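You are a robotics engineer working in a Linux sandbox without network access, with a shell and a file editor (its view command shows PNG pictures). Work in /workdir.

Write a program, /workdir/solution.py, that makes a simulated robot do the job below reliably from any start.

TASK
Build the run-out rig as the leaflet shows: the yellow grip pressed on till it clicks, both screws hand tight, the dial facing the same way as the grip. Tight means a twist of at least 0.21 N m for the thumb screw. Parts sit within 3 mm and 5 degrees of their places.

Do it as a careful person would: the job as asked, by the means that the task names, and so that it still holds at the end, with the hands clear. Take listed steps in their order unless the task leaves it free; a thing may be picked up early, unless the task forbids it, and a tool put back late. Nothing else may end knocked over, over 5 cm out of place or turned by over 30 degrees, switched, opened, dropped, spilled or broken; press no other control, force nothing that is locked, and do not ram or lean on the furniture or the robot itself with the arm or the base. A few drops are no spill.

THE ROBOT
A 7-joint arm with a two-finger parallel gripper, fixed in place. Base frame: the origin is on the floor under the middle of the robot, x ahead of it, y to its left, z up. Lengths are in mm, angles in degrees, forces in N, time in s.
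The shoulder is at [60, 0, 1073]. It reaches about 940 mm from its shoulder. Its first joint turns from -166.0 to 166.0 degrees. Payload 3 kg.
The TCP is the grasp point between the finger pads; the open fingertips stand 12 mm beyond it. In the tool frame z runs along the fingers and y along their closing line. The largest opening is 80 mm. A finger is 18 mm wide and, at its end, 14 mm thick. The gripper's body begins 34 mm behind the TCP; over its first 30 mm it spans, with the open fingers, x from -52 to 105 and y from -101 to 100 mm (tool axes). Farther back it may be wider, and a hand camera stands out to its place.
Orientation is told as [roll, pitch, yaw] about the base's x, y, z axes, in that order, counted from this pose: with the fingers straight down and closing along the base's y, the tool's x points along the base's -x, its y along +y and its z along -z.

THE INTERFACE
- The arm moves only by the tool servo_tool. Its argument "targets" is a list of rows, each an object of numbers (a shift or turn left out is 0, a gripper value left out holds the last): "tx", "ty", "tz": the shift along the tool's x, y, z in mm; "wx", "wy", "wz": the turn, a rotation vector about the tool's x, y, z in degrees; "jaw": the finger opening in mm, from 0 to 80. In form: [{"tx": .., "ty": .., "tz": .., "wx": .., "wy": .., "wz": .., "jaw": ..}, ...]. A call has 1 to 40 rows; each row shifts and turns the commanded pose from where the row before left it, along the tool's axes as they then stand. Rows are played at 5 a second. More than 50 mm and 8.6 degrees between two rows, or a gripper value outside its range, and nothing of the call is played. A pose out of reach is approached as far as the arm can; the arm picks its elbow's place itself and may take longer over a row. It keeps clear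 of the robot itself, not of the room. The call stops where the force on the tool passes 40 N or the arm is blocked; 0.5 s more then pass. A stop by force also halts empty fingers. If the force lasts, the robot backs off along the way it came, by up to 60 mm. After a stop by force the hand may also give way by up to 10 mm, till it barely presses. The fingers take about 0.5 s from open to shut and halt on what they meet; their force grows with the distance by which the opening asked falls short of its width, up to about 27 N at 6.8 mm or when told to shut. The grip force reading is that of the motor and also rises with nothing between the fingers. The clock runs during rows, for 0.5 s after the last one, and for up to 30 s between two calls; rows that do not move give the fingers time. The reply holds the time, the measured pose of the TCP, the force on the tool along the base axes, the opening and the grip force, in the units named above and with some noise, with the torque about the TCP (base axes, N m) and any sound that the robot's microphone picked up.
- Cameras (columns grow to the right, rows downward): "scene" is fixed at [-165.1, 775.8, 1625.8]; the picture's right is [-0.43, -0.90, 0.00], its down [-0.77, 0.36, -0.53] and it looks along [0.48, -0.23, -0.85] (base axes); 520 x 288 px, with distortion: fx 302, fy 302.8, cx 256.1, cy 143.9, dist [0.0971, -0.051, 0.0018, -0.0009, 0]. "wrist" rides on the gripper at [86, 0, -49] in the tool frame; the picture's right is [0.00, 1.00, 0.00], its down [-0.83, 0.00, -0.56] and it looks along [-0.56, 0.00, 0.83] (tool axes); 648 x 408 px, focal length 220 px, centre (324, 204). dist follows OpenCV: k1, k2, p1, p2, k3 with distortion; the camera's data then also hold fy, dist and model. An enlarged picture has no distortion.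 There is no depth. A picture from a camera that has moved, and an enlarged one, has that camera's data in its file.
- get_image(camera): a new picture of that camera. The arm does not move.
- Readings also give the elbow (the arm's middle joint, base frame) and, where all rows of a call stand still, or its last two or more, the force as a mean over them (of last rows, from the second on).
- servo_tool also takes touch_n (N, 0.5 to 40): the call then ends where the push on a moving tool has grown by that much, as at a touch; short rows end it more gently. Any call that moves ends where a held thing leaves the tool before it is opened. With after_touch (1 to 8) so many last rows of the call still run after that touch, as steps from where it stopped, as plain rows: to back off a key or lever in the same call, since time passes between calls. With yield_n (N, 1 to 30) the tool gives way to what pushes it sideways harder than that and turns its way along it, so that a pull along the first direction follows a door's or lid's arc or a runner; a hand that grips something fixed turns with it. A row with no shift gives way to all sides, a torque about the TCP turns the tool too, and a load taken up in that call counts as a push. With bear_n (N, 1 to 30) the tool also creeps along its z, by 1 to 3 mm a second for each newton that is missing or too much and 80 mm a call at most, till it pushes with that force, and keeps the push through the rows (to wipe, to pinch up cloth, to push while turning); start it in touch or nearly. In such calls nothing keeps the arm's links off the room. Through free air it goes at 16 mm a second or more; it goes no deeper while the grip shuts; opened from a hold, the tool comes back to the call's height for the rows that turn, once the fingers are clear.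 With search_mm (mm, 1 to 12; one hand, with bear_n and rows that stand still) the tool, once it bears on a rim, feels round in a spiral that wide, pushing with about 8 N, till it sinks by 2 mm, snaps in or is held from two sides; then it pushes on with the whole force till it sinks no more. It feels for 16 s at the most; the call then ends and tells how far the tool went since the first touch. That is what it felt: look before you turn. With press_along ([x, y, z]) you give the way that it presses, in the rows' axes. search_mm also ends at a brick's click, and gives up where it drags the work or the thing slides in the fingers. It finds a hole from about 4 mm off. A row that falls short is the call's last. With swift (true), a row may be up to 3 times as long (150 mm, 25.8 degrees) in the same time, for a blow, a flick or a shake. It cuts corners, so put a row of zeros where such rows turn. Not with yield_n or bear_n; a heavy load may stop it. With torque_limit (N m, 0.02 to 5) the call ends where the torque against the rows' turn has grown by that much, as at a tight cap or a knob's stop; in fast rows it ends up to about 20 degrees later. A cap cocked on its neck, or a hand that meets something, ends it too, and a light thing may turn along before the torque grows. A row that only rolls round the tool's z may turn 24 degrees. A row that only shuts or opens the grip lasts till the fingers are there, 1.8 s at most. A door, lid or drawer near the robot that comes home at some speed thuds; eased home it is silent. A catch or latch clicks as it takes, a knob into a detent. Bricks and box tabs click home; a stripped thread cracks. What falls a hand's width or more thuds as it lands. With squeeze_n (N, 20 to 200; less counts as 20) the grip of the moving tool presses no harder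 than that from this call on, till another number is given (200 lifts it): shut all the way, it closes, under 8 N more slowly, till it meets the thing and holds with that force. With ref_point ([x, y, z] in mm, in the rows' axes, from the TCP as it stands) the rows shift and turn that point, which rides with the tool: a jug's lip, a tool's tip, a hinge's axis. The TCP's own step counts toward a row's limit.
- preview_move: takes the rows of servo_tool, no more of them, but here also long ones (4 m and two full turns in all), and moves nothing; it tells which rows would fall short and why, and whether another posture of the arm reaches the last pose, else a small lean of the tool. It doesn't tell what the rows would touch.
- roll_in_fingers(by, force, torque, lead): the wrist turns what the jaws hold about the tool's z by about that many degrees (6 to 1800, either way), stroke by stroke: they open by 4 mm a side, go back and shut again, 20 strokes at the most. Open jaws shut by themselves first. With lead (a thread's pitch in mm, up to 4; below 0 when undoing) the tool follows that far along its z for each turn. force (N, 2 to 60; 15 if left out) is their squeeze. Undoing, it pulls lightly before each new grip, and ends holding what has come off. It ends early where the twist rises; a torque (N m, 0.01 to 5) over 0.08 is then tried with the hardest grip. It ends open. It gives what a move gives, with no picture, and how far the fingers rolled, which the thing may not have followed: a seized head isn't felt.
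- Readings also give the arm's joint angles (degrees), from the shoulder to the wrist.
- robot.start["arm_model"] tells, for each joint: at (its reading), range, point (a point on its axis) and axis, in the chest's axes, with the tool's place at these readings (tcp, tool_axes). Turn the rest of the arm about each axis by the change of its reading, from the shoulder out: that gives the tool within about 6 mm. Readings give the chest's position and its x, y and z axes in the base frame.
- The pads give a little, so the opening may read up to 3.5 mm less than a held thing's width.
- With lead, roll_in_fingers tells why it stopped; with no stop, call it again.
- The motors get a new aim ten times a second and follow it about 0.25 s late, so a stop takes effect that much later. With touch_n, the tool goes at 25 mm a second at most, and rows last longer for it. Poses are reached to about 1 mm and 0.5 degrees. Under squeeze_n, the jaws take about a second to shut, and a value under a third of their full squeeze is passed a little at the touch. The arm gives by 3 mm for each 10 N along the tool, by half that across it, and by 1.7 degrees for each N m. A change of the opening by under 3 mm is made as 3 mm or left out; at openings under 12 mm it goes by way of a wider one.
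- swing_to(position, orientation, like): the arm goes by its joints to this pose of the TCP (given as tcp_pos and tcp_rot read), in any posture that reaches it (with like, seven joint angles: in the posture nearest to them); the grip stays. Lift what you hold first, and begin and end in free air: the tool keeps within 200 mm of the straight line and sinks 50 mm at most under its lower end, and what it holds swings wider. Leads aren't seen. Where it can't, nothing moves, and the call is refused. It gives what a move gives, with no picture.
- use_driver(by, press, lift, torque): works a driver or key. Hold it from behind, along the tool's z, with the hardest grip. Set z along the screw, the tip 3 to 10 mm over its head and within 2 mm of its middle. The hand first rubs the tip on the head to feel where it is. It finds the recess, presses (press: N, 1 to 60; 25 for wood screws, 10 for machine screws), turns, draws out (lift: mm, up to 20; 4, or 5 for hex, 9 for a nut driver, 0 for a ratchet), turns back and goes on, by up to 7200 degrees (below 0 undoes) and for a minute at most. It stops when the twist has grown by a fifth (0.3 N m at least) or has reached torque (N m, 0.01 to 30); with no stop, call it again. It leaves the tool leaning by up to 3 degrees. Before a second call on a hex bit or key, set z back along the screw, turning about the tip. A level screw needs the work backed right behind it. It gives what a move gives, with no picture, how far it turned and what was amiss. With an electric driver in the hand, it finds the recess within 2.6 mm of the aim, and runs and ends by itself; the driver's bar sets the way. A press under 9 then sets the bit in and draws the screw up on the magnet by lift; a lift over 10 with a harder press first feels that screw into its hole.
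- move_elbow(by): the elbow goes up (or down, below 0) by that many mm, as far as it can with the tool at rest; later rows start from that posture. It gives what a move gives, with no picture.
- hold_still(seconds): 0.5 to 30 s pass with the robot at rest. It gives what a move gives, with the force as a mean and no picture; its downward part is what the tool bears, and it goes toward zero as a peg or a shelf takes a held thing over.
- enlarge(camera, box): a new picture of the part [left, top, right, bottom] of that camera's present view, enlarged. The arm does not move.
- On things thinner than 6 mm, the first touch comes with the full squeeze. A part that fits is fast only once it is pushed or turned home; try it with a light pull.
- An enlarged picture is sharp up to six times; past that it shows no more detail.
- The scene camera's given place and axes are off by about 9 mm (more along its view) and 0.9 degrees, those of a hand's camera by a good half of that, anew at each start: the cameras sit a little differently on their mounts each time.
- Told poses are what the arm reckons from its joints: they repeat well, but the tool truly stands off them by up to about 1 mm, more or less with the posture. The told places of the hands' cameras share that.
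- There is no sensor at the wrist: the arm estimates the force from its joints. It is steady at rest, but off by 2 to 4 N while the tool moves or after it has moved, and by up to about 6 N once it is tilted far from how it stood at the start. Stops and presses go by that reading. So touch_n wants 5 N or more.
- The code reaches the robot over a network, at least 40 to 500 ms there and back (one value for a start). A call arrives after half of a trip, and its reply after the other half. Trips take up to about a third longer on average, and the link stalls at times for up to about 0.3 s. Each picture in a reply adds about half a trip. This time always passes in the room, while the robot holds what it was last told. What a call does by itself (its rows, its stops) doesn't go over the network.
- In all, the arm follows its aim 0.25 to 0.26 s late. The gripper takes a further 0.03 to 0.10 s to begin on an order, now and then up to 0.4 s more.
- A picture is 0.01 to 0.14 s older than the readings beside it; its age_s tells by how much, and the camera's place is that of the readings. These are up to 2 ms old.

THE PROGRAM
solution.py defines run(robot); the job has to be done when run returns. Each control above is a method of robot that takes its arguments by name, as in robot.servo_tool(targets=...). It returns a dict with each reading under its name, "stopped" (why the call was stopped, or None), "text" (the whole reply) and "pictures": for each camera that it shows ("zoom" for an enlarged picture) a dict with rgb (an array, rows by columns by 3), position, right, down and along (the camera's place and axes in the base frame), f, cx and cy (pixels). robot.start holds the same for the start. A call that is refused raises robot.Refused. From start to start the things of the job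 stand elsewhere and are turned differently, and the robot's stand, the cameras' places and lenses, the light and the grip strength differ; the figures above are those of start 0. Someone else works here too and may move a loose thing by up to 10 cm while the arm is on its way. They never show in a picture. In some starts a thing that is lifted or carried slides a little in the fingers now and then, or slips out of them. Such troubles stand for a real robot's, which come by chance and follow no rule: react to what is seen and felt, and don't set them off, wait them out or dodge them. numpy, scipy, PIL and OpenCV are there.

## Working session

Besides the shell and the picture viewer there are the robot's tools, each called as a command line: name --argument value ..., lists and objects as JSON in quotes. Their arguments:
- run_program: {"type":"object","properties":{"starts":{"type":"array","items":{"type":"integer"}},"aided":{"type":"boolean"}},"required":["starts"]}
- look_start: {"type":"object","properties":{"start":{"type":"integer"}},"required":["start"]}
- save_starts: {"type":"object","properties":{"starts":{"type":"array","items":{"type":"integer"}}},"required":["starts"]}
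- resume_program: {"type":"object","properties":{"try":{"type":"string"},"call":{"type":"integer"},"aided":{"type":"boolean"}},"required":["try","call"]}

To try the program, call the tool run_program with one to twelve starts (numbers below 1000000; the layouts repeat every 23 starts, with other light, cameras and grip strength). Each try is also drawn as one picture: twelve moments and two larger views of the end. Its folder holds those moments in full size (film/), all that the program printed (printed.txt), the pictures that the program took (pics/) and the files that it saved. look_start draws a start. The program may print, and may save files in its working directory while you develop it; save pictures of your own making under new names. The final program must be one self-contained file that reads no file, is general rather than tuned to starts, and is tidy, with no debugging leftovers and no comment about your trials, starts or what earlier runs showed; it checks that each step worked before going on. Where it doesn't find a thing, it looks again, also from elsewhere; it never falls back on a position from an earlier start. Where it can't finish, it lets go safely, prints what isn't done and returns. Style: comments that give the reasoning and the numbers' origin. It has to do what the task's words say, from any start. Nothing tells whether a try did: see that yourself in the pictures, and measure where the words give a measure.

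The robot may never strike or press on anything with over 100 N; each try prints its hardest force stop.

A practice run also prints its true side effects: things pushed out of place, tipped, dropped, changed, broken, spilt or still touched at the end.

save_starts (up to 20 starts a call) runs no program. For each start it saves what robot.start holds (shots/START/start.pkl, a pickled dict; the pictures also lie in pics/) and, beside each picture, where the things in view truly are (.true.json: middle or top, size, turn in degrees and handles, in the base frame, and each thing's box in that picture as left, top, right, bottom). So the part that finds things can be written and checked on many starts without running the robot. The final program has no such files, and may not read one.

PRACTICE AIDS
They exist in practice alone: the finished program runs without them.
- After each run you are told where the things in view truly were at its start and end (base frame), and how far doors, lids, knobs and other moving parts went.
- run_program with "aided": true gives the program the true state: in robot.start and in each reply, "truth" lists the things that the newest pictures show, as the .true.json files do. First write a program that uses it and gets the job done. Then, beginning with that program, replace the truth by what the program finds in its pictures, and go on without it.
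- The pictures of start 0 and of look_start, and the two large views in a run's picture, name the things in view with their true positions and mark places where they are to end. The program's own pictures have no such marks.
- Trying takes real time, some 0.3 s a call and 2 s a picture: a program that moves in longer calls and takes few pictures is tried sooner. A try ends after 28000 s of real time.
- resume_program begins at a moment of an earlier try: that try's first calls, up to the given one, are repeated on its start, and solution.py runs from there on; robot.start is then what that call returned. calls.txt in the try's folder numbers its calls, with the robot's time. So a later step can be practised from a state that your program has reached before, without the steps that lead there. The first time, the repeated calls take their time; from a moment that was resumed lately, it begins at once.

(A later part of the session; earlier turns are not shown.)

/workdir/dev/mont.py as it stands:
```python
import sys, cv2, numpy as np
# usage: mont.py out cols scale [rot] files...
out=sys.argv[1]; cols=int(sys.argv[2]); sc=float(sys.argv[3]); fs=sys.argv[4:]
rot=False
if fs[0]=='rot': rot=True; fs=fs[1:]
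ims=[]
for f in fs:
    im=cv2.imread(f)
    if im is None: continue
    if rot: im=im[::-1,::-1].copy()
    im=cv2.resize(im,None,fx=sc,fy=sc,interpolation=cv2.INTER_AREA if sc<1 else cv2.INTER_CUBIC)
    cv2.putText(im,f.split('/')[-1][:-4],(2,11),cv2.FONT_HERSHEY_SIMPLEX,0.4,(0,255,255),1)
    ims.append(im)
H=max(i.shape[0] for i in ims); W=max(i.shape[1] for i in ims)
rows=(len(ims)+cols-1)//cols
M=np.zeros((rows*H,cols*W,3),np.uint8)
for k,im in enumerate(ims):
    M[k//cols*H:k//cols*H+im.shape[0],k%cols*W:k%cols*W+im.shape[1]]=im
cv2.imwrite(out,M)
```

```bash
cd /workdir; cat src/j_job.py
```

```text
# ---------------------------------------------------------------- the job

BAR_AXIS = PLATE + 18 + 6 * np.sqrt(2)      # a 12 mm bar in a square notch
BAR_BUTT = STOP_Y - 8
PILLAR_FOOT = PLATE - 6
BRIDGE_TOP = PILLAR_FOOT + 52 + 12
TIGHT = 0.3                                 # N m: safely over the 0.21 asked for

# Where to try again if a part comes down on a rim, in mm across and along the closing line.
# The camera judges the first of these directions less well; the chamfers catch about 1 mm.
PECKS = [(0, 0), (1.4, 0), (-1.4, 0), (0, 1.3), (0, -1.3), (2.8, 0), (-2.8, 0),
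         (1.5, 1.5), (-1.5, -1.5), (1.5, -1.5), (-1.5, 1.5)]


class Step:
    """A part and its seat on the base.

    depth is how far short of the seat the part may first touch something, rim how far short of
    it the close fit begins.
    """

    def __init__(self, name, kind, seat, rim, depth=None):
        self.name, self.kind, self.seat, self.rim, self.depth = name, kind, seat, rim, depth or rim


STEPS = [Step("rear vee block", VEE, shift(0, VEE_Y[0], PLATE), 9),
         Step("front vee block", VEE, shift(0, VEE_Y[1], PLATE), 9),
         Step("end stop", STOP, shift(0, STOP_Y, PLATE), 9),
         Step("test bar", BAR, shift(0, BAR_BUTT - 1.5, BAR_AXIS) @ FACING_FRONT, 8, 18),
         Step("grip", GRIP, shift(0, BAR_BUTT - 134, BAR_AXIS) @ FACING_FRONT, 14, 16),
         Step("first pillar", PILLAR, shift(POST_X, POST_Y, PILLAR_FOOT), 6),
         Step("second pillar", PILLAR, shift(-POST_X, POST_Y, PILLAR_FOOT), 6),
         Step("bridge", BRIDGE, shift(0, POST_Y, BRIDGE_TOP - 12), 7),
         Step("first screw", SCREW, shift(POST_X, POST_Y, PILLAR_FOOT), 59, 64),
         Step("second screw", SCREW, shift(-POST_X, POST_Y, PILLAR_FOOT), 59, 64),
         Step("bush", BUSH, shift(0, POST_Y, BRIDGE_TOP - 11), 11),
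         Step("dial", DIAL, shift(0, POST_Y, BRIDGE_TOP + 12 - 37), 23, 37)]


class Job:
    def __init__(self, robot):
        self.arm, self.scene = Arm(robot), Scene()
        self.look, self.planner = Lookout(self.arm, self.scene), Planner(self.arm.linkage, self.scene)
        self.base = self.scene.base
        self.fitted = {}        # the thing that each step has put in
        self.done = set()       # the other tasks that are finished
        self.upset = False      # whether a setback has left the hand and the table in doubt

    # ------------------------------------------------------------ measuring

    def measure_load(self):
        """Measures how the part sits in the fingers, between which it may have slid or swung."""
        arm, load = self.arm, self.arm.load
        now, tcp = arm.pose @ load.pose, arm.pose[:3, 3]
        starts = [shift(*slide) @ about(tcp, turn(arm.pose[:3, 1], swing)) @ now
                  for slide, swing in [(0 * Z, 0), (-4 * Z, 0), (-8 * Z, 0), (4 * Z, 0), (0 * Z, 4), (0 * Z, -4)]]
        found = self.look.measure(load.kind, starts, [1.5, 0.4, 1.5, 0.7, 2.5, 0.7], self.scene.blockers(),
                                  axes=arm.pose, pivot=tcp)[0]
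        if found.support < 0.5 or abs(arm.width - load.width) > 2:
            raise Setback(f"the {load.kind.name} has shifted in the fingers")
        load.pose = inv(arm.pose) @ found.pose

    def measure_rig(self):
        """The base's pose as it appears from here: the arm's reckoning differs with its posture."""
        arm, pose = self.arm, self.base.pose
        carried = [(arm.load.kind, arm.pose @ arm.load.pose)] if arm.load else []
        for thing in [self.base] + [t for t in self.scene.all(BRIDGE) if t.seat is not None]:
            seat = UP if thing is self.base else thing.seat
            found = self.look.measure(thing.kind, [pose @ seat], [1, 1, 0.4, 0.1, 0.1, 0.5],
                                      self.scene.blockers(thing) + carried)[0]
            if found.support > 0.5:
                pose = found.pose @ inv(seat)
            elif found.count > 100:
                raise Setback(f"the {thing.kind.name} is no longer where it was")
        return pose

    def check(self, thing, step, goal):
        """Makes sure that a part sits in its seat, looking from elsewhere too if it seems not to."""
        kind, seat, views = thing.kind, inv(self.base.pose) @ thing.pose, []
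        # The bar is free to slide lengthwise; the other parts can stick above their seats.
        out, doubt = (-Y, [0.8, 2.5, 0.8, 2, 2, 2]) if kind in (BAR, GRIP) else (Z, [0.8, 0.8, 2.5, 2, 2, 2])
        for attempt in range(3):
            if attempt:
                self.look.vantage(carry(thing.pose, kind.bulk), 150, views, [thing])
                goal = self.measure_rig() @ seat
            starts = [shift(*self.base.pose[:3, :3] @ out * gap) @ goal for gap in (0, 4, 8)]
            found, colour, view = self.look.measure(kind, starts, doubt, self.scene.blockers(thing),
                                                    axes=self.base.pose)
            views.append(view)
            seen = found.support > (0.5 if colour > 0.3 else 0.68)
            if seen and near(found.pose @ shift(*kind.middle), goal @ shift(*kind.middle), 2.5, 3.5):
                return
        thing.pose = found.pose if seen else None
        raise Setback(f"the {step.name} is not in its seat")

    # ------------------------------------------------------------ taking and leaving

    def grip(self, thing, tool, width, gap):
        """Comes down round a thing with that gap beside each finger, and shuts the fingers on it."""
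        arm = self.arm
        arm.jaws(width + 2 * gap)
        aim = arm.home_in(tool, -Z, (45, 32, 22))
        if arm.move(aim, step=5, touch_n=8) and (arm.pose - tool)[2, 3] > 2.5:
            raise Setback(f"a finger has met something beside the {thing.kind.name}")
        arm.jaws(0)
        if abs(arm.width - width + 0.7) > 2.5:      # the pads give a little
            arm.jaws(width + 2 * gap)
            raise Setback(f"the {thing.kind.name} is not between the fingers")

    def take(self, thing, plan):
        """Takes hold of a thing as planned; gives False if a close look calls for another plan."""
        arm, relief = self.arm, self.look.relief()
        hover = shift(z=70) @ thing.pose @ plan.grasp
        arm.jaws(80 if finger_room(relief, hover[None], 80, 8)[0] > 10 else plan.width + 5)
        arm.travel(hover, relief)
        self.look.confirm(thing)
        tool, relief = thing.pose @ plan.grasp, self.look.relief()
        (cost,), (gap,) = arm.linkage.cost(relief, tool[None], np.array([plan.width]))
        if np.isinf(cost):
            return False
        if not near(arm.pose, shift(z=70) @ tool, 10, 8):
            arm.travel(shift(z=70) @ tool, relief)
        self.grip(thing, tool, plan.width, gap)
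        # The fingers centre and square the part; in their plane it stays where it lay.
        miss = to_six(inv(tool) @ arm.pose) * (1, 0, 1, 0, 1, 0)
        arm.load, thing.pose = Load(thing, inv(plan.grasp @ from_six(miss)), arm.width), None
        return True

    def tool_for(self, goal):
        """The tool pose that puts the held part at the goal; a round part is not spun for that."""
        load = self.arm.load
        if not load.kind.period:
            now = self.arm.pose @ load.pose
            goal = frame(*(swing_onto(now[:3, 2], goal[:3, 2]) @ now)[:3, :3].T, goal[:3, 3])
        return goal @ inv(load.pose)

    def let_go(self, pose, opening):
        arm = self.arm
        arm.load.thing.pose, arm.load = pose, None
        arm.jaws(opening)
        arm.rise(70)
        if finger_room(self.look.relief(), arm.pose[None], 80, 8)[0] > 10:
            arm.jaws(80)        # out of the camera's way

    def lay_down(self, goal, opening):
        """Lays the held part down for a new grasp."""
        arm = self.arm
        arm.travel(shift(z=40) @ goal @ inv(arm.load.pose), self.look.relief())
        planned = self.tool_for(goal)
        try:
            self.measure_load()
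        except Setback:
            pass        # it is then laid down by touch alone
        tool = self.tool_for(goal)
        # Whatever has slid, the fingers must not go lower than the table.
        tool[2, 3] += max(0, 1.5 - finger_room(Relief([]), tool[None], arm.width, 0)[0])
        if not arm.move(shift(z=8) @ tool, step=5, touch_n=8):
            arm.move(shift(z=-1) @ tool, step=1.5, touch_n=6)
        self.let_go(tool @ arm.load.pose if near(tool, planned, 10, 10) else None, opening)

    def drag(self, plan, riders):
        """Slides the held block aside over the table, with whatever stands in it."""
        arm, load = self.arm, self.arm.load
        before = arm.pose @ load.pose
        arm.move(plan.goal @ inv(before) @ arm.aim, step=4)
        for rider in riders:
            rider.pose = arm.pose @ load.pose @ inv(before) @ rider.pose
        self.let_go(arm.pose @ load.pose, plan.release)

    # ------------------------------------------------------------ fitting

    def slide_in(self, step, tool, aim, way):
        """Lowers the held part into its seat; gives whether it is in far enough to be let go."""
        arm = self.arm
        for force in (10, 18):      # a chamfer takes the firmer push to draw the part aside
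            gap = (tool - arm.pose)[:3, 3] @ way
            if gap < step.rim - 4 or not arm.move(shift(*(4 - step.rim) * way) @ aim, step=1.5, touch_n=force):
                arm.move(shift(*1.5 * way) @ aim, step=1.5 if step.rim < 20 else 3, touch_n=force)
            gap = (tool - arm.pose)[:3, 3] @ way
            if gap < 2:
                break
        return gap < step.rim - 3

    def press_on(self, step, tool, aim, way):
        """Presses the grip onto the bar till it clicks; gives whether it did.

        That takes about 12 N, at which the end stop leans back on its pins by 5 mm. From about
        17 N on it rides up off them, so the push grows by a millimetre at a time.
        """
        arm, idle, clicked = self.arm, self.arm.force, False
        for ahead in [*range(-16, 0, 3), *range(1, 20)]:
            arm.move(shift(*ahead * way) @ aim, step=1.5, rest=1)
            past, push = (arm.pose - tool)[:3, 3] @ way, (idle - arm.force) @ way
            clicked = any(word in str(arm.reply.get("heard")) for word in ("snap", "click"))
            if clicked or past > 8 or (push > 7 and past < -5):
                break
        # Drawing back to the seat lets the stop stand upright again, with the bar just clear of it.
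        for _ in range(4 if clicked else 0):
            past = (arm.pose - tool)[:3, 3] @ way + 0.3
            if past < 0.5:
                break
            ahead -= max(past, ahead - 3)
            arm.move(shift(*ahead * way) @ aim, step=1.5, rest=1)
        return clicked

    def fit_in(self, step, plan, seat):
        """Carries the held part to its seat and puts it in; gives the seat's pose as it appears there."""
        arm, load, relief = self.arm, self.arm.load, self.look.relief()
        way = self.base.pose[:3, 1] if step.kind is GRIP else -Z
        planned = plan.goal @ inv(load.pose)
        arm.travel(shift(*(10 * Z - (step.depth + 22) * way)) @ planned, relief)
        self.measure_load()
        goal = self.measure_rig() @ seat
        for across, along in PECKS:
            line = arm.pose[:3, 1]
            tool = self.tool_for(shift(*(across * np.cross(line, way) + along * line)) @ goal)
            if not near(tool, planned, 6, 4) and np.isinf(arm.linkage.cost(relief, tool[None], np.array([arm.width]))[0]):
                raise Setback(f"the {load.kind.name} has shifted too far in the fingers")
            aim = arm.home_in(tool, way, step.depth + np.array([14, 10, 7, 4.5, 2.5]), load.pose[:3, 3])
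            if (self.press_on if step.kind is GRIP else self.slide_in)(step, tool, aim, way):
                self.let_go(plan.goal, plan.release)
                return goal
            arm.move(shift(*-(step.depth + 18) * way) @ aim, step=5)
            self.measure_load()
        raise Setback(f"the {step.name} does not go in")

    def next_carry(self, step):
        """The thing to carry next for a step, and the plan; it may be a neighbour that is in the way."""
        kind, seat = step.kind, self.base.pose @ step.seat
        seats, run_up = [(seat, 0)], -28 * self.base.pose[:3, 1] if kind is GRIP else None
        if kind is DIAL:    # it may go in facing any way, at the price of being turned afterwards
            seats += [(seat @ turn(Z, a), 1.5) for a in range(20, 360, 20)]
        parts = sorted((t for t in self.scene.loose() if t.kind is kind), key=lambda t: t.distance(seat[:3, 3]))
        if not parts:
            raise Setback(f"the {step.name} is not found")
        for part in parts:
            riders = self.scene.riders(part)
            plan = self.planner.transfer(riders[0], []) if riders else self.planner.transfer(part, seats, run_up)
            if plan:
                return (riders or [part])[0], plan
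        for part in parts:
            carry_away = self.planner.hindrance(part, seats, run_up)
            if carry_away:
                return carry_away
        raise Setback(f"no grasp reaches the {step.name}")

    def install(self, step):
        """Brings a part to its seat, with as many changes of grasp as that takes."""
        if self.base.pose is None:
            raise Setback("the base plate is not found")
        for _ in range(8):
            thing, plan = self.next_carry(step)
            riders = self.scene.riders(thing)
            if not self.take(thing, plan):
                continue
            if thing.kind in HOLDERS:
                self.drag(plan, riders)
                continue
            if self.arm.rise(45, step=8):
                raise Setback(f"the {thing.kind.name} does not come up")
            if not plan.final:
                self.lay_down(plan.goal, plan.release)
                continue
            seat = inv(self.base.pose) @ plan.goal
            goal = self.fit_in(step, plan, seat)
            if step.kind is not GRIP:       # its click is its proof; it then moves with the bar
                self.check(thing, step, goal)
            thing.seat, self.fitted[step] = seat, thing
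            return
        raise Setback(f"no way was found to carry the {step.name}")

    # ------------------------------------------------------------ working on fitted parts

    def go_over(self, thing, grasps, width, swing):
        """Goes over a fitted part for a grasp that can swing round it; gives the grasp and the base's pose."""
        grasp = self.planner.twist(thing, grasps, width, swing)
        if grasp is None:
            raise Setback(f"no grasp reaches the {thing.kind.name}")
        self.arm.jaws(80)
        self.arm.travel(shift(z=65) @ thing.pose @ grasp, self.look.relief())
        return grasp, self.measure_rig()

    def recheck(self, step, rig):
        """Checks a part that was fitted earlier; if it has left its seat, its step is due again."""
        thing = self.fitted[step]
        try:
            self.check(thing, step, rig @ thing.seat)
        except Setback:
            thing.seat = None
            del self.fitted[step]
            raise

    def settle_bar(self):
        """Slides the bar by its grip till it lies just clear of the end stop, and checks that stop."""
        arm, grip = self.arm, self.fitted[STEPS[4]]
        grasps = [T @ shift(z=9) @ turn(Y, tilt) @ TOOL_DOWN for T in GRIP.twins(UP) for tilt in range(0, 360, 10)]
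        for _ in range(4):
            grasp, rig = self.go_over(grip, grasps, 30, (0, 0))
            seat, way = rig @ grip.seat, rig[:3, 1]
            found = self.look.measure(GRIP, [shift(*way * d) @ seat for d in (0, -5, 5, -10, -15)],
                                      [0.8, 3, 0.5, 0.5, 0.5, 0.5], self.scene.blockers(grip), axes=rig)[0]
            short = (seat - found.pose)[:3, 3] @ way
            if found.support < 0.5:
                raise Setback("the grip is not seen on the bar")
            if -1 < short < 1.8:
                return self.recheck(STEPS[2], rig)
            self.grip(grip, found.pose @ grasp, 30, 8)
            arm.move(shift(*way * (short - 0.3)) @ arm.aim, step=1.5, touch_n=6)
            arm.jaws(46)
            arm.rise(65)
        raise Setback("the bar does not come to lie at the end stop")

    def tighten(self, step):
        """Runs a screw down and tightens it, holding its head from above."""
        arm, screw = self.arm, self.fitted[step]
        # At this height the fingertips stay 4 mm over the bridge when the screw is home.
        grasps = [shift(z=85) @ turn(Z, a) @ TOOL_DOWN for a in range(0, 360, 20)]
        grasp, rig = self.go_over(screw, grasps, 28, (-110, 110))
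        found = self.look.measure(SCREW, [rig @ screw.seat @ shift(z=-d) for d in (0, 3, 5)], [0.5, 0.5, 2, 0.5, 0.5, 0.5],
                                  self.scene.blockers(screw))[0]
        self.grip(screw, shift(z=np.clip((found.pose - rig @ screw.seat)[2, 3], -5, 0)) @ rig @ screw.seat @ grasp, 28, 8)
        tight = False
        for _ in range(3):      # the 1 mm thread takes it down 5 mm
            stopped = arm.read(arm.robot.roll_in_fingers(by=900, lead=1, torque=TIGHT))
            tight = "torque asked" in str(stopped)
            if stopped:
                break
        arm.jaws(44)
        arm.rise(65)
        if not tight:
            raise Setback(f"the {step.name} has not come tight ({stopped})")

    def face_dial(self):
        """Turns the dial in its bush till it faces the way of the grip."""
        arm, dial = self.arm, self.fitted[STEPS[-1]]
        # Across the bezel, 7 mm over its middle, so that the palm clears the dial's cap.
        grasps = [shift(0, -4, 78) @ turn(Z, a) @ TOOL_DOWN for a in (90, -90)]
        for _ in range(6):
            swing = -heading(dial.seat[:3, 0])
            if self.planner.twist(dial, grasps, 56, (0, swing)) is None:
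                swing /= 2      # the wrist hasn't the range for all of it at once
            grasp, rig = self.go_over(dial, grasps, 56, (0, swing))
            found = self.look.measure(DIAL, [rig @ dial.seat @ turn(Z, a) for a in (0, -10, 10)],
                                      [0.8, 0.8, 1, 1, 1, 8], self.scene.blockers(dial))[0]
            if found.support < 0.55:
                raise Setback("the dial is not seen in its bush")
            facing = heading((inv(rig) @ found.pose)[:3, 0])
            if abs(facing) < 2:
                return
            swing += (heading(dial.seat[:3, 0]) - facing + 180) % 360 - 180
            pose = rig @ STEPS[-1].seat @ turn(Z, facing)
            self.grip(dial, pose @ grasp, 56, 8)
            start, axis = arm.aim, pose[:3, 3] + (arm.aim - arm.pose)[:3, 3]
            arm.move(*[about(axis, turn(Z, a)) @ start for a in np.linspace(0, swing, 2 + int(abs(swing) / 7))[1:]])
            dial.seat = STEPS[-1].seat @ turn(Z, facing - rotvec(inv(start) @ arm.pose)[2])
            dial.pose = self.base.pose @ dial.seat
            arm.jaws(72)
            arm.rise(65)
        raise Setback("the dial does not come to face the front")

    # ------------------------------------------------------------ the whole

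    def clear_hand(self):
        """Draws the hand up, and lays down whatever it holds."""
        arm = self.arm
        if arm.pose[2, 3] < TABLE + 220:
            arm.rise(60)
        if arm.load:
            goal = self.planner.resting_place(arm.load.thing, arm.load.pose, arm.width)
            if goal is None:    # as it is, then, with its lowest point on the table
                goal = arm.pose @ arm.load.pose
                corners = carry(goal, arm.load.kind.corners)
                goal = shift(*self.planner.free_spot(arm.load.thing) - [*corners.mean(0)[:2], corners[:, 2].min()]) @ goal
            self.lay_down(goal, arm.width + 18)

    def tasks(self):
        """What there is to do, in the leaflet's order, as (name, step or None, action)."""
        tasks = [("finding the parts", None, self.look.take_stock)]
        for step in STEPS:
            tasks.append((f"fitting the {step.name}", step, partial(self.install, step)))
            if step.kind is GRIP:
                tasks.append(("laying the bar at its stop", None, self.settle_bar))
            if step is STEPS[9]:
                tasks += [(f"tightening the {s.name}", None, partial(self.tighten, s)) for s in STEPS[8:10]]
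        return tasks + [("turning the dial to the front", None, self.face_dial)]

    def build(self):
        """Works through the tasks, starting afresh after a setback; gives those that are left undone."""
        setbacks = Counter()
        while True:
            left = [task for task in self.tasks() if task[0] not in self.done and task[1] not in self.fitted]
            if not left or setbacks[left[0][0]] >= 6:
                return [name for name, _, _ in left]
            name, step, action = left[0]
            try:
                if self.upset:
                    self.clear_hand()
                    if self.done:
                        self.look.refresh(wide=setbacks[name] > 1)
                self.upset = False
                action()
                if step is None:
                    self.done.add(name)
            except Exception as setback:     # whatever went wrong, the hand is then cleared safely
                print(f"Setback in {name}: {setback}.")
                setbacks[name] += 1
                self.upset = True


def run(robot):
    job = Job(robot)
    left = job.build()
    try:
        job.clear_hand()
    except Exception as setback:
        print(f"Setback in clearing the hand: {setback}.")
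    print("Not done: " + ", ".join(left) + "." if left else "The rig is built.")
```

```bash
cd /workdir; cat dev/log.py dev/build.py dev/lg.sh dev/plan.py dev/tools.py dev/sub.py dev/h4.py
```

```text
import pickle,base64,time,functools
np.set_printoptions(precision=1,suppress=True,linewidth=200)
LOG=open('log.txt','w'); CALLS=[0]; T0=time.time()
def say(*a): print(f'[{CALLS[0]}]',*a,file=LOG,flush=True)
_print=print
class Spy:
    def __init__(s,r): s.r=r; s.start=r.start; s.Refused=r.Refused
    def __getattr__(s,n):
        def f(**k):
            CALLS[0]+=1; rep=getattr(s.r,n)(**k)
            if 'tcp_pos' in rep:
                extra=[l for l in rep['text'].split('\n') if not l.split(':')[0] in ('clock','tcp_pos','tcp_rot','force','mean force','torque','width','grasp_force','joint angles','elbow','chest position','chest axes') and not l.startswith('joints allow')]
                ex='|'.join(extra).replace("the force on the tool changed by as much as was asked; the commanded pose now lies on the row's line, as far along as the tool got",'TOUCH')
                say('      .',n[:5],len(k.get('targets',[])),*[f'{a}={b:.3g}' for a,b in k.items() if a not in('targets','like','position','orientation')],'t',rep['clock'],'p',rep['tcp_pos'],'F',rep['force'],'w',rep['width'],ex[:400])
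            return rep
        return f
_init=Arm.__init__
def init(s,robot): _init(s,Spy(robot))
Arm.__init__=init
_read=Arm.read
def read(s,reply,aims=()):
    r=_read(s,reply,aims)
    if len(aims)==1:
        lag=to_six(inv(aims[0])@s.pose)
        if np.abs(lag[:3]).max()>3 or np.abs(lag[3:]).max()>1: say('      . lag',lag,'q',s.joints.round())
    return r
Arm.read=read
def save(name,job):
    arm,scene=job.arm,job.scene
    pickle.dump(dict(fix=arm.mount_fix,tones=scene.tones,outline=scene.outline,things=[(t.pose,t.seat) for t in scene.things],call=CALLS[0],
        done=job.done,fitted={STEPS.index(k):scene.things.index(t) for k,t in job.fitted.items()}),open(f'{name}.pkl','wb')); say('SAVED',name,f'real {time.time()-T0:.0f} cpu {time.process_time():.0f}')
def restore(job):
    arm,scene=job.arm,job.scene
    d=pickle.loads(base64.b64decode(STATE)); arm.mount_fix=d['fix']; scene.tones=d['tones']; scene.outline=d['outline']; CALLS[0]=d['call']
    for t,(p,s) in zip(scene.things,d['things']): t.pose,t.seat=p,s
    job.done=d.get('done',set()); job.fitted={STEPS[k]:scene.things[i] for k,i in d.get('fitted',{}).items()}
def show(view,items,tag='',blockers=()):
    im=view.rgb[:,:,::-1].copy()
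    for shape,T in items:
        for u,v in view.edges(shape,T,blockers)[1]: cv2.circle(im,(int(round(u*16)),int(round(v*16))),10,(255,0,255),-1,cv2.LINE_AA,4)
    cv2.putText(im,f'{CALLS[0]} {tag}',(4,396),0,.7,(0,255,255),2); cv2.imwrite(f'o{CALLS[0]:03d}.jpg',im)
    pickle.dump((cv2.imencode('.jpg',view.rgb[:,:,::-1],[1,96])[1],view.pose,view.f,view.centre,getattr(view,'tool',None),[(k.name,T) for k,T in items],[(k.name,T) for k,T in list(blockers)+view.blockers]),open(f'v{CALLS[0]:03d}.pkl','wb'))
_measure=Lookout.measure
def measure(s,kind,starts,doubt,blockers,**o):
    f,c,v=_measure(s,kind,starts,doubt,blockers,**o); A=o.get('axes',starts[0]); piv=o.get('pivot',carry(starts[0],kind.middle))
    L=frame(*A[:3,:3].T,piv); show(v,[(kind,f.pose)],f'{kind.name} {f.support:.2f} {c:.2f}',blockers)
    say('  measure','held' if 'pivot' in o else '',kind.name,f'sup {f.support:.2f} n {f.count} col {c:.2f}',to_six(inv(L)@f.pose@inv(starts[0])@L)); return f,c,v
Lookout.measure=measure
_rate=Scene.rate; _confirm=Lookout.confirm
def confirm(s,thing):
    def rate(sc,t,poses,views):
        r=_rate(sc,t,poses,views)
        if t is thing:
            m,f=r[0]; show(views[0],[(t.kind,f.pose)],f'confirm {m:.2f} {f.support:.2f}',sc.blockers(t)); say('  confirm',t.kind.name,f'merit {m:.2f} sup {f.support:.2f} n {f.count}',carry(f.pose,t.kind.middle)-t.middle)
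        return r
    Scene.rate=rate
    try: return _confirm(s,thing)
    finally: Scene.rate=_rate
Lookout.confirm=confirm
_place=Lookout.place
def place(s,thing,views):
    r=_place(s,thing,views)
    if r: m,f=s.scene.rate(thing,[thing.pose],views)[0]
    say('  place',thing.kind.name,(thing.middle,thing.pose[:3,2],f'{m:.2f} {f.support:.2f}') if r else 'NOT FOUND'); return r
Lookout.place=place
def trace(cls,name,fmt):
    old=getattr(cls,name)
    def f(s,*a,**k):
        t=time.process_time(); r=old(s,*a,**k); say(' ',name,*fmt(s,r,*a),f'cpu {time.process_time()-t:.1f}'); return r
    setattr(cls,name,f)
trace(Job,'next_carry',lambda s,r,step:(step.name,r[0].kind.name,f'cost {r[1].cost:.1f} final {r[1].final} w {r[1].width} rel {r[1].release} tilts {angle((r[0].pose@r[1].grasp)[:3,2],-Z):.0f} {angle((r[1].goal@r[1].grasp)[:3,2],-Z):.0f} goal',r[1].goal[:3,3]))
trace(Job,'grip',lambda s,r,thing,tool,width,gap:(f'w {s.arm.width} of {width} gap {gap}',to_six(inv(tool)@s.arm.pose)))
trace(Arm,'home_in',lambda s,r,goal,way,marks,tip=(0,0,0):('miss',carry(s.pose,tip)-carry(goal,tip)+marks[-1]*way,'q',s.joints.round()))
for n in('slide_in','press_on'): trace(Job,n,lambda s,r,step,tool,aim,way:(r,f'gap {(tool-s.arm.pose)[:3,3]@way:.1f}',(s.arm.pose-tool)[:3,3]))
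trace(Lookout,'calibrate',lambda s,r:(to_six(s.arm.mount_fix),))
_sb=Setback.__init__
def sb(s,*a): _sb(s,*a); say('SETBACK',*a)
Setback.__init__=sb

import traceback
_tasks=Job.tasks; SKIP=[]
def tasks(s):
    def wrap(i,name,act):
        def f():
            say('=====',name)
            try: act()
            except Setback: raise
            except Exception: say('CRASH',traceback.format_exc()); raise
            if name.split()[0]!='fitting': s.done.add(name)
            save(f't{i:02d}',s)
        return f
    return [(n,st,wrap(i,n,a)) for i,(n,st,a) in enumerate(_tasks(s)) if not any(k in n for k in SKIP)]
Job.tasks=tasks
_run=run
# usage: build.py [harness.py] [state.pkl] : concatenates src (+ a practice harness, + a saved state) into solution.py
import glob,sys,base64
s=''.join(open(f).read() for f in sorted(glob.glob('/workdir/src/[a-z]_*.py')))
if len(sys.argv)>1:
    st=base64.b64encode(open(sys.argv[2],'rb').read()).decode() if len(sys.argv)>2 else ''
    s+=f'\n\nSTATE="{st}"\n'+open('/workdir/dev/log.py').read()+open(sys.argv[1]).read()
compile(s,'solution.py','exec'); open('/workdir/solution.py','w').write(s)
#!/bin/bash
grep -v '\. servo [0-9]* t .* w [0-9.]* $' runs/$1/log.txt | grep -v 'touch_n=10 t .* w [0-9.]* $' | grep -v '\. enlar'
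exec(open('/workdir/dev/tools.py').read())
import time
class R: start=pickle.load(open('/workdir/shots/0/start.pkl','rb')); Refused=Exception
def tilt(T): return round(angle(T[:3,2],-Z))
for run in [RUNS[int(a)] for a in sys.argv[1:]]:
    job=Job(R); sc=job.scene
    try: job.arm.linkage=job.planner.linkage=Linkage(pickle.load(open(f'/workdir/shots/{int(run[9:])%23}/start.pkl','rb')))
    except Exception as e: print(e)
    d=pickle.load(open(f'/workdir/dev/scenes/scene_{run}.pkl','rb')); sc.tones,sc.outline,fix=d[-3:]
    for t,(n,p) in zip(sc.things,d): t.pose=p
    B=sc.base.pose; out=[]; t0=time.time()
    for step in STEPS:
        o=step.name.split()[-1][:4]
        for k in range(6):
            try: th,tr=job.next_carry(step)
            except Setback as e:
                o+=' NONE'; th=[t for t in sc.all(step.kind) if t.seat is None][0]; th.pose=B@step.seat; break
            o+=f' {"" if th.kind is step.kind else th.kind.name}{tilt(th.pose@tr.grasp)}>{tilt(tr.goal@tr.grasp)}({tr.cost:.1f})'; mv=tr.goal@inv(th.pose)
            for r in sc.riders(th): r.pose=mv@r.pose
            if th.kind in HOLDERS: o+=f'{to_six(inv(th.pose)@tr.goal)}'
            th.pose=tr.goal
            if tr.final: break
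        th.seat=inv(B)@th.pose; job.fitted[step]=th
        if ' 0>0(0' not in o and ' 0>0(1' not in o: out.append(o)
        if step.kind is GRIP:
            g=job.planner.twist(th,[T @ shift(z=9) @ turn(Y, a) @ TOOL_DOWN for T in GRIP.twins(UP) for a in range(0, 360, 10)],30,(0,0))
            if g is None or tilt(th.pose@g): out.append(f'SETTLE {g is not None and tilt(th.pose@g)}')
        if step is STEPS[9]:
            for s in STEPS[8:10]:
                if job.planner.twist(job.fitted[s],[shift(z=85) @ turn(Z, a) @ TOOL_DOWN for a in range(0, 360, 20)],28,(-110,110)) is None: out.append('NO TIGHTEN')
        if step.kind is DIAL:
            sw=-heading(th.seat[:3,0]); gs=[shift(0, -4, 78) @ turn(Z, a) @ TOOL_DOWN for a in (90, -90)]
            out.append(f'turn {sw:.0f} '+str([job.planner.twist(th,gs,56,(0,sw*k)) is not None for k in (1,.5,0)]))
    print(run[9:],round(time.time()-t0),'|'.join(out),flush=True)
import glob, json, os, sys, pickle
for _f in sorted(glob.glob('/workdir/src/[a-y]_*.py')): exec(compile(open(_f).read(), _f, 'exec'))
np.set_printoptions(precision=2, suppress=True, linewidth=170)
def load(f, fix=np.eye(4)):
    c={a:(np.array(b) if isinstance(b,list) else b) for a,b in json.load(open(f[:-3]+'json')).items()}
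    c['rgb']=cv2.imread(f)[:,:,::-1]; v=View(c,fix); v.file=f; return v
def pics(run, kind='zoom'): return sorted(glob.glob(f'/workdir/runs/{run}/pics/*_{kind}.png'))
def overlay(view, items, k=2, crop=None):
    im=cv2.resize(view.rgb[:,:,::-1],None,fx=k,fy=k,interpolation=cv2.INTER_CUBIC)
    for shape,T in items:
        _,px,_=view.edges(shape,T)
        for u,v in (px+.5)*k-.5: cv2.circle(im,(int(round(u*16)),int(round(v*16))),14,(255,0,255),-1,cv2.LINE_AA,4)
    return im
def sheet(ims, cols, out='/workdir/pics/m.png'):
    H=max(i.shape[0] for i in ims); W=max(i.shape[1] for i in ims); rows=(len(ims)+cols-1)//cols
    M=np.zeros((rows*H,cols*W,3),np.uint8)
    for k,im in enumerate(ims): M[k//cols*H:k//cols*H+im.shape[0],k%cols*W:k%cols*W+im.shape[1]]=im
    cv2.imwrite(out,M)
def rectify(view, T, x0,x1,y0,y1, k=10, grid=5):
    xs=x0+(np.arange(int((x1-x0)*k))+.5)/k; ys=y1-(np.arange(int((y1-y0)*k))+.5)/k
    P=np.stack([*np.meshgrid(xs,ys),np.zeros((len(ys),len(xs)))],-1)
    im=cv2.remap(view.rgb[:,:,::-1].copy(),view.project(carry(T,P)).astype(np.float32),None,cv2.INTER_CUBIC)
    if grid:
        for x in np.arange(np.ceil(x0/grid)*grid,x1,grid):
            for y in np.arange(np.ceil(y0/grid)*grid,y1,grid):
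                cv2.circle(im,(int((x-x0)*k),int((y1-y)*k)),2 if x==0 or y==0 else 1,(255,0,255),-1)
            if x%(2*grid)==0: cv2.putText(im,f'{x:.0f}',(int((x-x0)*k)-6,10),0,.35,(0,255,255),1)
        for y in np.arange(np.ceil(y0/grid)*grid,y1,grid):
            if y%(2*grid)==0: cv2.putText(im,f'{y:.0f}',(0,int((y1-y)*k)+4),0,.35,(0,255,255),1)
    return im
def truth(run): 
    d={}
    for t in json.load(open(f'/workdir/runs/{run}/truth0.json')): d[(t['name'],tuple(t['centre']))]=t
    return list(d.values())
RUNS=[f'010_start{s}' for s in (0,1,2,26,4,5,6,7,8,32)]+[f'011_start{s}' for s in range(10,18)]
NAMES={'rig base':BASE,'vee block':VEE,'end stop':STOP,'test bar':BAR,'bridge pillar':PILLAR,'gauge bridge':BRIDGE,'brass bush':BUSH,'dial gauge':DIAL,'turning grip':GRIP,'thumb screw':SCREW,'dial block':BLACK_BLOCK,'pillar block':WHITE_BLOCK,'leaflet':LEAFLET}
def survey(run):
    log=json.load(open(f'/workdir/runs/{run}/log.json')); V=[load(f) for f in pics(run)]
    return [v for v,l in zip(V,log) if l[0]=='s'],[v for v,l in zip(V,log) if l[0]=='c']
def calibrated(run):
    S,C=survey(run); d=pickle.load(open(f'/tmp/scene_{run}.pkl','rb')); sc=Scene(); sc.tones,sc.outline,fix=d[-3:]
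    for v in S+C: v.pose=v.told@fix
    return S,C,sc,d[:-3]
def sub(p,a,b,n=1):
    p=p if '/' in p else [f for f in __import__('glob').glob('/workdir/src/*.py') if f.split('/')[-1].startswith(p+'_')][0]
    s=open(p).read(); assert s.count(a)>=1,(p,a); open(p,'w').write(s.replace(a,b) if n==0 else s.replace(a,b,n))
def cut(p,a,b,new):
    p=p if '/' in p else [f for f in __import__('glob').glob('/workdir/src/*.py') if f.split('/')[-1].startswith(p+'_')][0]
    s=open(p).read(); i=s.index(a); j=s.index(b,i); open(p,'w').write(s[:i]+new+s[j:])
def run(robot):
    job=Job(robot); arm=job.arm; sc=job.scene; job.look.take_stock(); save('stock',job)
    def tr():
        r=arm.robot.get_image(camera='scene'); r2=arm.robot.get_image(camera='wrist'); d={t['name']:t for t in r['truth']+r2['truth']}
        return [(n[:3],d[n]['centre'],d[n]['yaw'],d[n]['tilt']) for n in('test bar','pillar block') if n in d]
    for rep in range(3):
        bar,plan=job.next_carry(STEPS[3]); say('X before',tr())
        if not job.take(bar,plan): continue
        p0=arm.pose; a0=arm.aim; say('X gripped',tr())
        for h in ((45,) if rep!=1 else (4,8,12,16,20,25,30,45)):
            arm.move(shift(z=h)@a0,step=8); say('X up',h,(arm.pose-p0)[:3,3],rotvec(arm.pose@inv(p0)).round(2),arm.force,tr())
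        aim=arm.home_in(p0,-Z,(36,30)); st=arm.move(aim,step=3,touch_n=10); say('X down',st,(arm.pose-p0)[:3,3],tr())
        job.let_go(arm.pose@arm.load.pose,30)
```

```bash
cd /workdir; grep -n '^\[10[0-9]\]\|^\[11[0-9]\]' runs/022_start1/log.txt | cut -c1-260; echo; grep -n '^\[9[0-9]\]\|^\[10[0-9]\]\|^\[11[0-2]\]' runs/022_start7/log.txt | cut -c1-260
```

```text
136:[100]       . servo 1 t 188.6 p [441.9, 391.6, 783.3] F [1.4, 0.2, -0.6] w 47.8 
137:[100]       . lag [ 0.7  2.1 -4.1 -0.1 -0.1 -0.1] q [  17.   33.   25.  126.  -33.   25. -153.]
138:[101]       . servo 6 t 190.4 p [442.0, 391.3, 851.3] F [0.3, -0.6, -0.5] w 47.8 
139:[102]       . servo 1 t 191.4 p [441.7, 391.8, 852.8] F [0.2, 0.3, -0.7] w 79.7 
140:[102]       . lag [ 0.7  1.9 -3.6 -0.1  0.1 -0.1] q [  11.   24.   33.  128.  -25.   32. -159.]
141:[103]   measure  end stop sup 0.81 n 84 col 0.88 [-0.2  0.1 -0.1 -0.9 -0.1  0.3]
142:[103] SAVED t03 real 319 cpu 59
143:[103] ===== fitting the test bar
144:[103]   next_carry test bar test bar cost 2.1 final True w 12 rel 30.0 tilts 72 18 goal [448.2 397.8 786.4] cpu 0.5
145:[104]       . servo 1 t 192.9 p [441.8, 391.8, 852.8] F [0.1, 0.3, -0.7] w 79.7 
146:[104]       . lag [ 0.7  1.9 -3.6 -0.1  0.1 -0.1] q [  11.   24.   33.  128.  -25.   32. -159.]
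147:[105]       . servo 25 t 198.6 p [189.8, 600.7, 879.7] F [3.6, 2.8, 1.0] w 79.7 
148:[106]   confirm test bar merit 1.08 sup 0.64 n 65 [-0.9  0.9  0. ]
149:[107]       . servo 1 t 200.0 p [189.9, 600.4, 879.1] F [2.4, 2.6, 0.6] w 30.2 
150:[108]       . servo 4 touch_n=10 t 201.6 p [189.2, 601.6, 854.4] F [2.9, 2.1, 0.3] w 30.2 
151:[109]       . servo 2 touch_n=10 t 202.7 p [188.9, 601.7, 840.2] F [2.2, 0.8, 1.9] w 30.2 
152:[110]       . servo 2 touch_n=10 t 203.7 p [187.5, 602.1, 829.8] F [0.7, 2.9, -0.1] w 30.2 
153:[110]   home_in miss [ 0.1 -0.6  0.1] q [ 88.  64.  10.  67. -56. 110. -35.] cpu 0.0
154:[111]       . servo 5 touch_n=8 t 205.3 p [187.6, 602.4, 808.1] F [2.0, 2.4, 1.1] w 30.2 
155:[112]       . servo 1 t 206.3 p [187.6, 602.5, 808.3] F [2.1, 2.1, 1.3] w 11.5 
156:[112]   grip w 11.5 of 12 gap 9.0 [ 0.7  0.   0.   0.   0.3 -0.1] cpu 0.0
157:[113]       . servo 6 t 208.1 p [187.3, 602.3, 852.9] F [1.4, 2.6, -0.9] w 11.5 
158:[114]       . servo 24 t 211.1 p [316.7, 570.2, 857.8] F [-0.3, 5.5, 3.2] w 0.0 stopped in row 11: the held thing left the tool; the commanded pose is now the measured one
159:[114] SETBACK the test bar has slipped out of the fingers
160:[115]       . servo 6 t 212.9 p [318.5, 568.2, 915.5] F [2.2, 0.3, -4.7] w 0.0 
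161:[115]       . lag [ 0.4 -0.1  3.5 -0.2 -0.1 -0.1] q [ 61.  45.  21.  79. -44.  97. -85.]
162:[116]       . servo 21 t 217.8 p [111.4, 446.0, 1099.2] F [-0.1, 0.9, 0.4] w 0.0 
163:[116]       . lag [ 0.1 -3.3  0.5 -0.3  0.3  0.1] q [ 56.  -9.  26. 121.   4.  83.  -4.]
164:[118]       . servo 11 t 220.8 p [375.9, 320.2, 1098.1] F [1.1, 1.5, 1.9] w 0.0 
165:[118]       . lag [-1.  -3.6  1.4 -0.3  0.3  0.2] q [ 37.  -8.   8. 121.   1.  83.  -1.]

121:[90]       . servo 1 touch_n=10 t 181.2 p [445.5, 441.7, 798.6] F [-0.5, -0.7, 1.7] w 29.6 
122:[90]       . lag [ 0.2 -3.2 -0.  -0.   0.   0. ] q [ 78.  36. -27. 118.  29.  31.  10.]
123:[91]       . servo 1 touch_n=10 t 182.0 p [445.5, 441.8, 796.5] F [0.0, 1.1, 1.1] w 29.6 
124:[91]       . lag [ 0.3 -3.3 -0.2 -0.1  0.   0. ] q [ 77.  36. -27. 118.  29.  31.   9.]
125:[92]       . servo 1 touch_n=10 t 182.7 p [446.1, 442.5, 794.5] F [-0.4, 3.1, 0.8] w 29.6 
126:[92]       . lag [-0.4 -3.  -0.1 -0.1  0.   0. ] q [ 77.  36. -27. 118.  29.  31.   9.]
127:[92]   home_in miss [ 0.5  0.4 -0. ] q [ 77.  36. -27. 118.  29.  31.   9.] cpu 0.0
128:[93]       . servo 5 touch_n=10 t 184.3 p [445.7, 442.2, 787.7] F [-0.5, 2.3, 0.6] w 29.6 
129:[93]       . lag [-0.3 -3.   0.2 -0.1  0.   0. ] q [ 77.  37. -26. 118.  30.  30.   9.]
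130:[94]       . servo 5 touch_n=10 t 185.8 p [445.7, 442.2, 783.4] F [-0.6, -0.3, 7.1] w 29.6 
131:[94]       . lag [-0.4 -3.  -2.  -0.   0.1  0. ] q [ 76.  38. -26. 117.  30.  30.   9.]
132:[94]   slide_in True gap 0.4 [0.2 0.1 0.4] cpu 0.0
133:[95]       . servo 1 t 187.0 p [445.6, 442.1, 783.4] F [0.6, 1.1, 2.1] w 47.4 
134:[95]       . lag [-0.2 -3.1 -2.  -0.   0.   0. ] q [ 76.  38. -26. 118.  30.  30.   9.]
135:[96]       . servo 6 t 188.8 p [445.1, 441.9, 851.3] F [-1.2, 1.7, 0.1] w 47.4 
136:[96]       . lag [ 0.4 -3.1  0.1 -0.   0.  -0.1] q [ 80.  29. -31. 120.  23.  36.  13.]
137:[97]       . servo 1 t 189.8 p [445.2, 441.9, 851.9] F [-0.6, 1.4, -0.5] w 79.5 
138:[97]       . lag [ 0.2 -3.1 -0.5 -0.   0.   0. ] q [ 80.  29. -31. 120.  23.  36.  13.]
139:[98]   measure  end stop sup 0.81 n 84 col 0.87 [-0.1  0.1 -0.4  0.7 -0.1  0.2]
140:[98] SAVED t03 real 317 cpu 55
141:[98] ===== fitting the test bar
142:[98]   next_carry test bar test bar cost 2.9 final True w 12 rel 30.0 tilts 63 27 goal [436.8 438.9 786.6] cpu 0.5
143:[99]       . servo 1 t 191.3 p [445.2, 441.9, 851.9] F [-0.6, 1.4, -0.5] w 79.5 
144:[99]       . lag [ 0.2 -3.1 -0.5 -0.   0.   0. ] q [ 80.  29. -31. 120.  23.  36.  13.]
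145:[100]       . servo 22 t 196.4 p [213.8, 747.1, 877.7] F [-1.2, -0.1, -1.3] w 79.5 
146:[101]   confirm test bar merit 1.16 sup 0.75 n 70 [ 0.3  0.3 -0.2]
147:[102]       . servo 1 t 197.9 p [213.9, 747.0, 877.7] F [-1.1, -0.1, -1.2] w 30.3 
148:[103]       . servo 4 touch_n=10 t 199.5 p [214.6, 747.5, 852.3] F [-1.0, 1.8, -0.9] w 30.3 
149:[104]       . servo 2 touch_n=10 t 200.6 p [212.6, 749.4, 840.3] F [-0.4, -0.7, 0.6] w 30.3 
150:[105]       . servo 2 touch_n=10 t 201.6 p [212.4, 748.6, 829.6] F [-0.5, 1.2, 0.4] w 30.3 
151:[105]   home_in miss [ 0.4 -0.9 -0.2] q [66. 70. -1. 52. 63. 82. 57.] cpu 0.0
152:[106]       . servo 5 touch_n=8 t 203.1 p [212.7, 749.2, 807.6] F [-0.5, 0.5, 1.1] w 30.3 
153:[107]       . servo 1 t 204.1 p [212.7, 749.2, 807.7] F [-0.3, 0.7, 2.1] w 11.1 
154:[107]   grip w 11.1 of 12 gap 9.0 [-0.4 -0.1 -0.6 -0.3 -0.3  0.4] cpu 0.0
155:[108]       . servo 6 t 205.8 p [211.4, 750.1, 851.9] F [-1.4, 0.7, -4.3] w 11.5 
156:[109]       . servo 21 t 210.7 p [376.2, 420.4, 846.1] F [-6.4, 11.7, -0.3] w 12.9 
157:[109]       . lag [-0.6  3.7 -3.6 -0.9 -0.6 -1.2] q [105.  28. -40. 143.  39.  -5.  11.]
158:[110]       . swing 0 t 212.0 p [378.7, 417.3, 842.9] F [-0.2, 2.8, -3.3] w 11.5 
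159:[111]   measure held test bar sup 0.58 n 71 col 0.64 [-1.5 -0.1 -3.5  0.1 -3.3  0. ]
160:[112]   measure  base sup 0.71 n 147 col 0.70 [ 0.4  0.1  0.  -0.   0.  -0. ]
```

```bash
cd /workdir; cat runs/023_start13/log.txt | cut -c1-220 | head -70; ls runs/023_start13 runs/023_start13/pics; head -c 1500 runs/022_start1/calls.txt
```

```text
[1]       . servo 11 t 2.9 p [281.7, 390.4, 1099.4] F [0.8, 0.3, 0.0] w 79.9 
[3]       . servo 11 t 6.0 p [475.4, 170.4, 1100.2] F [0.0, 1.0, -0.7] w 79.9 
[5]       . servo 11 t 9.1 p [492.6, -122.1, 1101.0] F [-1.1, 1.1, -1.1] w 79.9 
[7]       . servo 10 t 12.2 p [708.1, -232.2, 1111.4] F [-0.1, 0.1, 0.0] w 79.9 
[9]       . servo 10 t 15.0 p [748.1, 16.0, 1110.8] F [-0.7, -1.6, -0.1] w 79.9 
[11]       . servo 10 t 18.0 p [696.5, 260.9, 1110.6] F [0.4, 0.6, -0.2] w 79.9 
[13]       . servo 10 t 20.9 p [560.3, 471.8, 1109.7] F [1.0, 0.5, -0.1] w 79.9 
[15]       . servo 10 t 23.8 p [358.2, 619.1, 1109.2] F [0.1, 0.3, 0.3] w 79.9 
[16]   place leaflet (array([798.8, 202.4, 869.7]), array([0., 0., 1.]), '1.24 0.78')
[16]   place base (array([423.5, 250.8, 758.1]), array([-0.,  0.,  1.]), '1.10 0.60')
[16]   place white block (array([533.2, 491.9, 760.1]), array([-0.,  0.,  1.]), '1.06 0.53')
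[16]   place black block (array([539. , -10.9, 764.6]), array([-0., -0.,  1.]), '1.14 0.58')
[17]       . servo 16 t 46.4 p [396.3, 222.0, 958.5] F [-0.3, 2.0, 0.7] w 79.9 
[19]       . servo 4 t 49.6 p [396.4, 222.2, 958.5] F [-0.4, 1.9, 0.7] w 79.9 
[21]       . servo 4 t 52.7 p [396.4, 222.2, 958.5] F [-0.3, 1.9, 0.8] w 79.9 
[23]       . servo 4 t 56.0 p [396.4, 222.2, 958.5] F [-0.3, 2.0, 0.8] w 79.9 
[25]       . servo 4 t 59.2 p [396.4, 222.2, 958.5] F [-0.3, 2.0, 0.7] w 79.9 
[27]       . servo 18 t 65.2 p [516.7, 175.3, 928.6] F [1.8, -0.8, 0.7] w 79.9 
[29]       . servo 4 t 68.7 p [516.6, 175.4, 928.6] F [1.7, -0.7, 0.6] w 79.9 
[31]       . servo 4 t 71.9 p [516.6, 175.4, 928.6] F [1.7, -0.7, 0.6] w 79.9 
[32] SETBACK the base plate is not seen clearly
runs/023_start13:
calls.txt
film
film.png
log.txt
pics
printed.txt
solution.py

runs/023_start13/pics:
000_scene.json
000_scene.png
000_wrist.json
000_wrist.png
002_zoom.json
002_zoom.png
005_zoom.json
005_zoom.png
007_zoom.json
007_zoom.png
010_zoom.json
010_zoom.png
012_zoom.json
012_zoom.png
015_zoom.json
015_zoom.png
017_zoom.json
017_zoom.png
020_zoom.json
020_zoom.png
023_zoom.json
023_zoom.png
025_zoom.json
025_zoom.png
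028_zoom.json
028_zoom.png
030_zoom.json
030_zoom.png
033_zoom.json
033_zoom.png
036_zoom.json
036_zoom.png
038_zoom.json
038_zoom.png
041_zoom.json
041_zoom.png
1 4.0 s servo_tool
2 4.0 s enlarge
3 6.9 s servo_tool
4 7.0 s enlarge
5 9.9 s servo_tool
6 10.0 s enlarge
7 12.7 s servo_tool
8 12.9 s enlarge
9 15.6 s servo_tool
10 15.7 s enlarge
11 18.4 s servo_tool
12 18.5 s enlarge
13 21.2 s servo_tool
14 21.3 s enlarge
15 24.0 s servo_tool
16 24.1 s enlarge
17 38.3 s servo_tool
18 38.4 s enlarge
19 43.5 s servo_tool
20 43.6 s enlarge
21 51.1 s servo_tool
22 51.2 s enlarge
23 56.0 s servo_tool
24 56.1 s enlarge
25 60.2 s servo_tool
26 60.3 s enlarge
27 91.1 s servo_tool
28 94.1 s servo_tool
29 94.2 s enlarge
30 95.6 s servo_tool
31 97.1 s servo_tool
32 97.1 s enlarge
33 98.5 s servo_tool
34 100.0 s servo_tool
35 101.2 s servo_tool
36 102.2 s servo_tool
37 103.7 s servo_tool
38 105.2 s servo_tool
39 107.0 s servo_tool
40 109.3 s servo_tool
41 109.4 s enlarge
42 109.7 s enlarge
43 111.1 s servo_tool
44 111.8 s servo_tool
45 112.6 s servo_tool
46 113.4 s servo_tool
47 114.2 s servo_tool
48 115.8 s servo_tool
49 117.4 s servo_tool
50 118.2 s servo_tool
51 119.9 s servo_tool
52 120.9 s servo_tool
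53 122.7 s servo_tool
54 123.7 s servo_tool
55 123.8 s enlarge
56 125.1 s servo_tool
57 131.4 s servo_tool
58 131.5 s enlarge
59 132.8 s servo_tool
60 134.3 s servo_tool
61 135.4 s servo_tool
62 136.4 s servo_tool
63 138.0 s servo_tool
64 139.5 s servo_tool
65 141.3 s servo_tool
66 147.9 s servo_tool
67 148.1 s enlarge
68 148.4 s enlarge
69 149.8 s servo_tool
70 150.6 s servo_tool
71 151.4 s servo_tool
72 152.2 s servo_tool
73 153.0 s servo_tool
74 1
```

```bash
cd /workdir; python3 dev/mont.py pics/m.png 2 1 runs/023_start13/pics/0{23,25,36,38}_zoom.png; ls runs/023_start13/pics | tail -3; sed -n 108,118p runs/022_start1/calls.txt; ls runs/022_start1 | head -80 | tr '\n' ' '; ls runs/022_start1/film
```

```text
038_zoom.png
041_zoom.json
041_zoom.png
108 201.6 s servo_tool
109 202.7 s servo_tool
110 203.7 s servo_tool
111 205.3 s servo_tool
112 206.3 s servo_tool
113 208.1 s servo_tool
114 211.1 s servo_tool
115 212.9 s servo_tool
116 217.8 s servo_tool
117 217.9 s enlarge
118 220.8 s servo_tool
calls.txt film film.png log.txt o029.jpg o032.jpg o041.jpg o042.jpg o055.jpg o058.jpg o067.jpg o068.jpg o079.jpg o082.jpg o091.jpg o092.jpg o103.jpg o106.jpg pics printed.txt solution.py t00.pkl t01.pkl t02.pkl t03.pkl v029.pkl v032.pkl v041.pkl v042.pkl v055.pkl v058.pkl v067.pkl v068.pkl v079.pkl v082.pkl v091.pkl v092.pkl v103.pkl v106.pkl 00_0s.png
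01_24s.png
02_51s.png
03_104s.png
04_123s.png
05_156s.png
06_186s.png
07_236s.png
08_282s.png
09_351s.png
10_412s.png
11_507s.png
```

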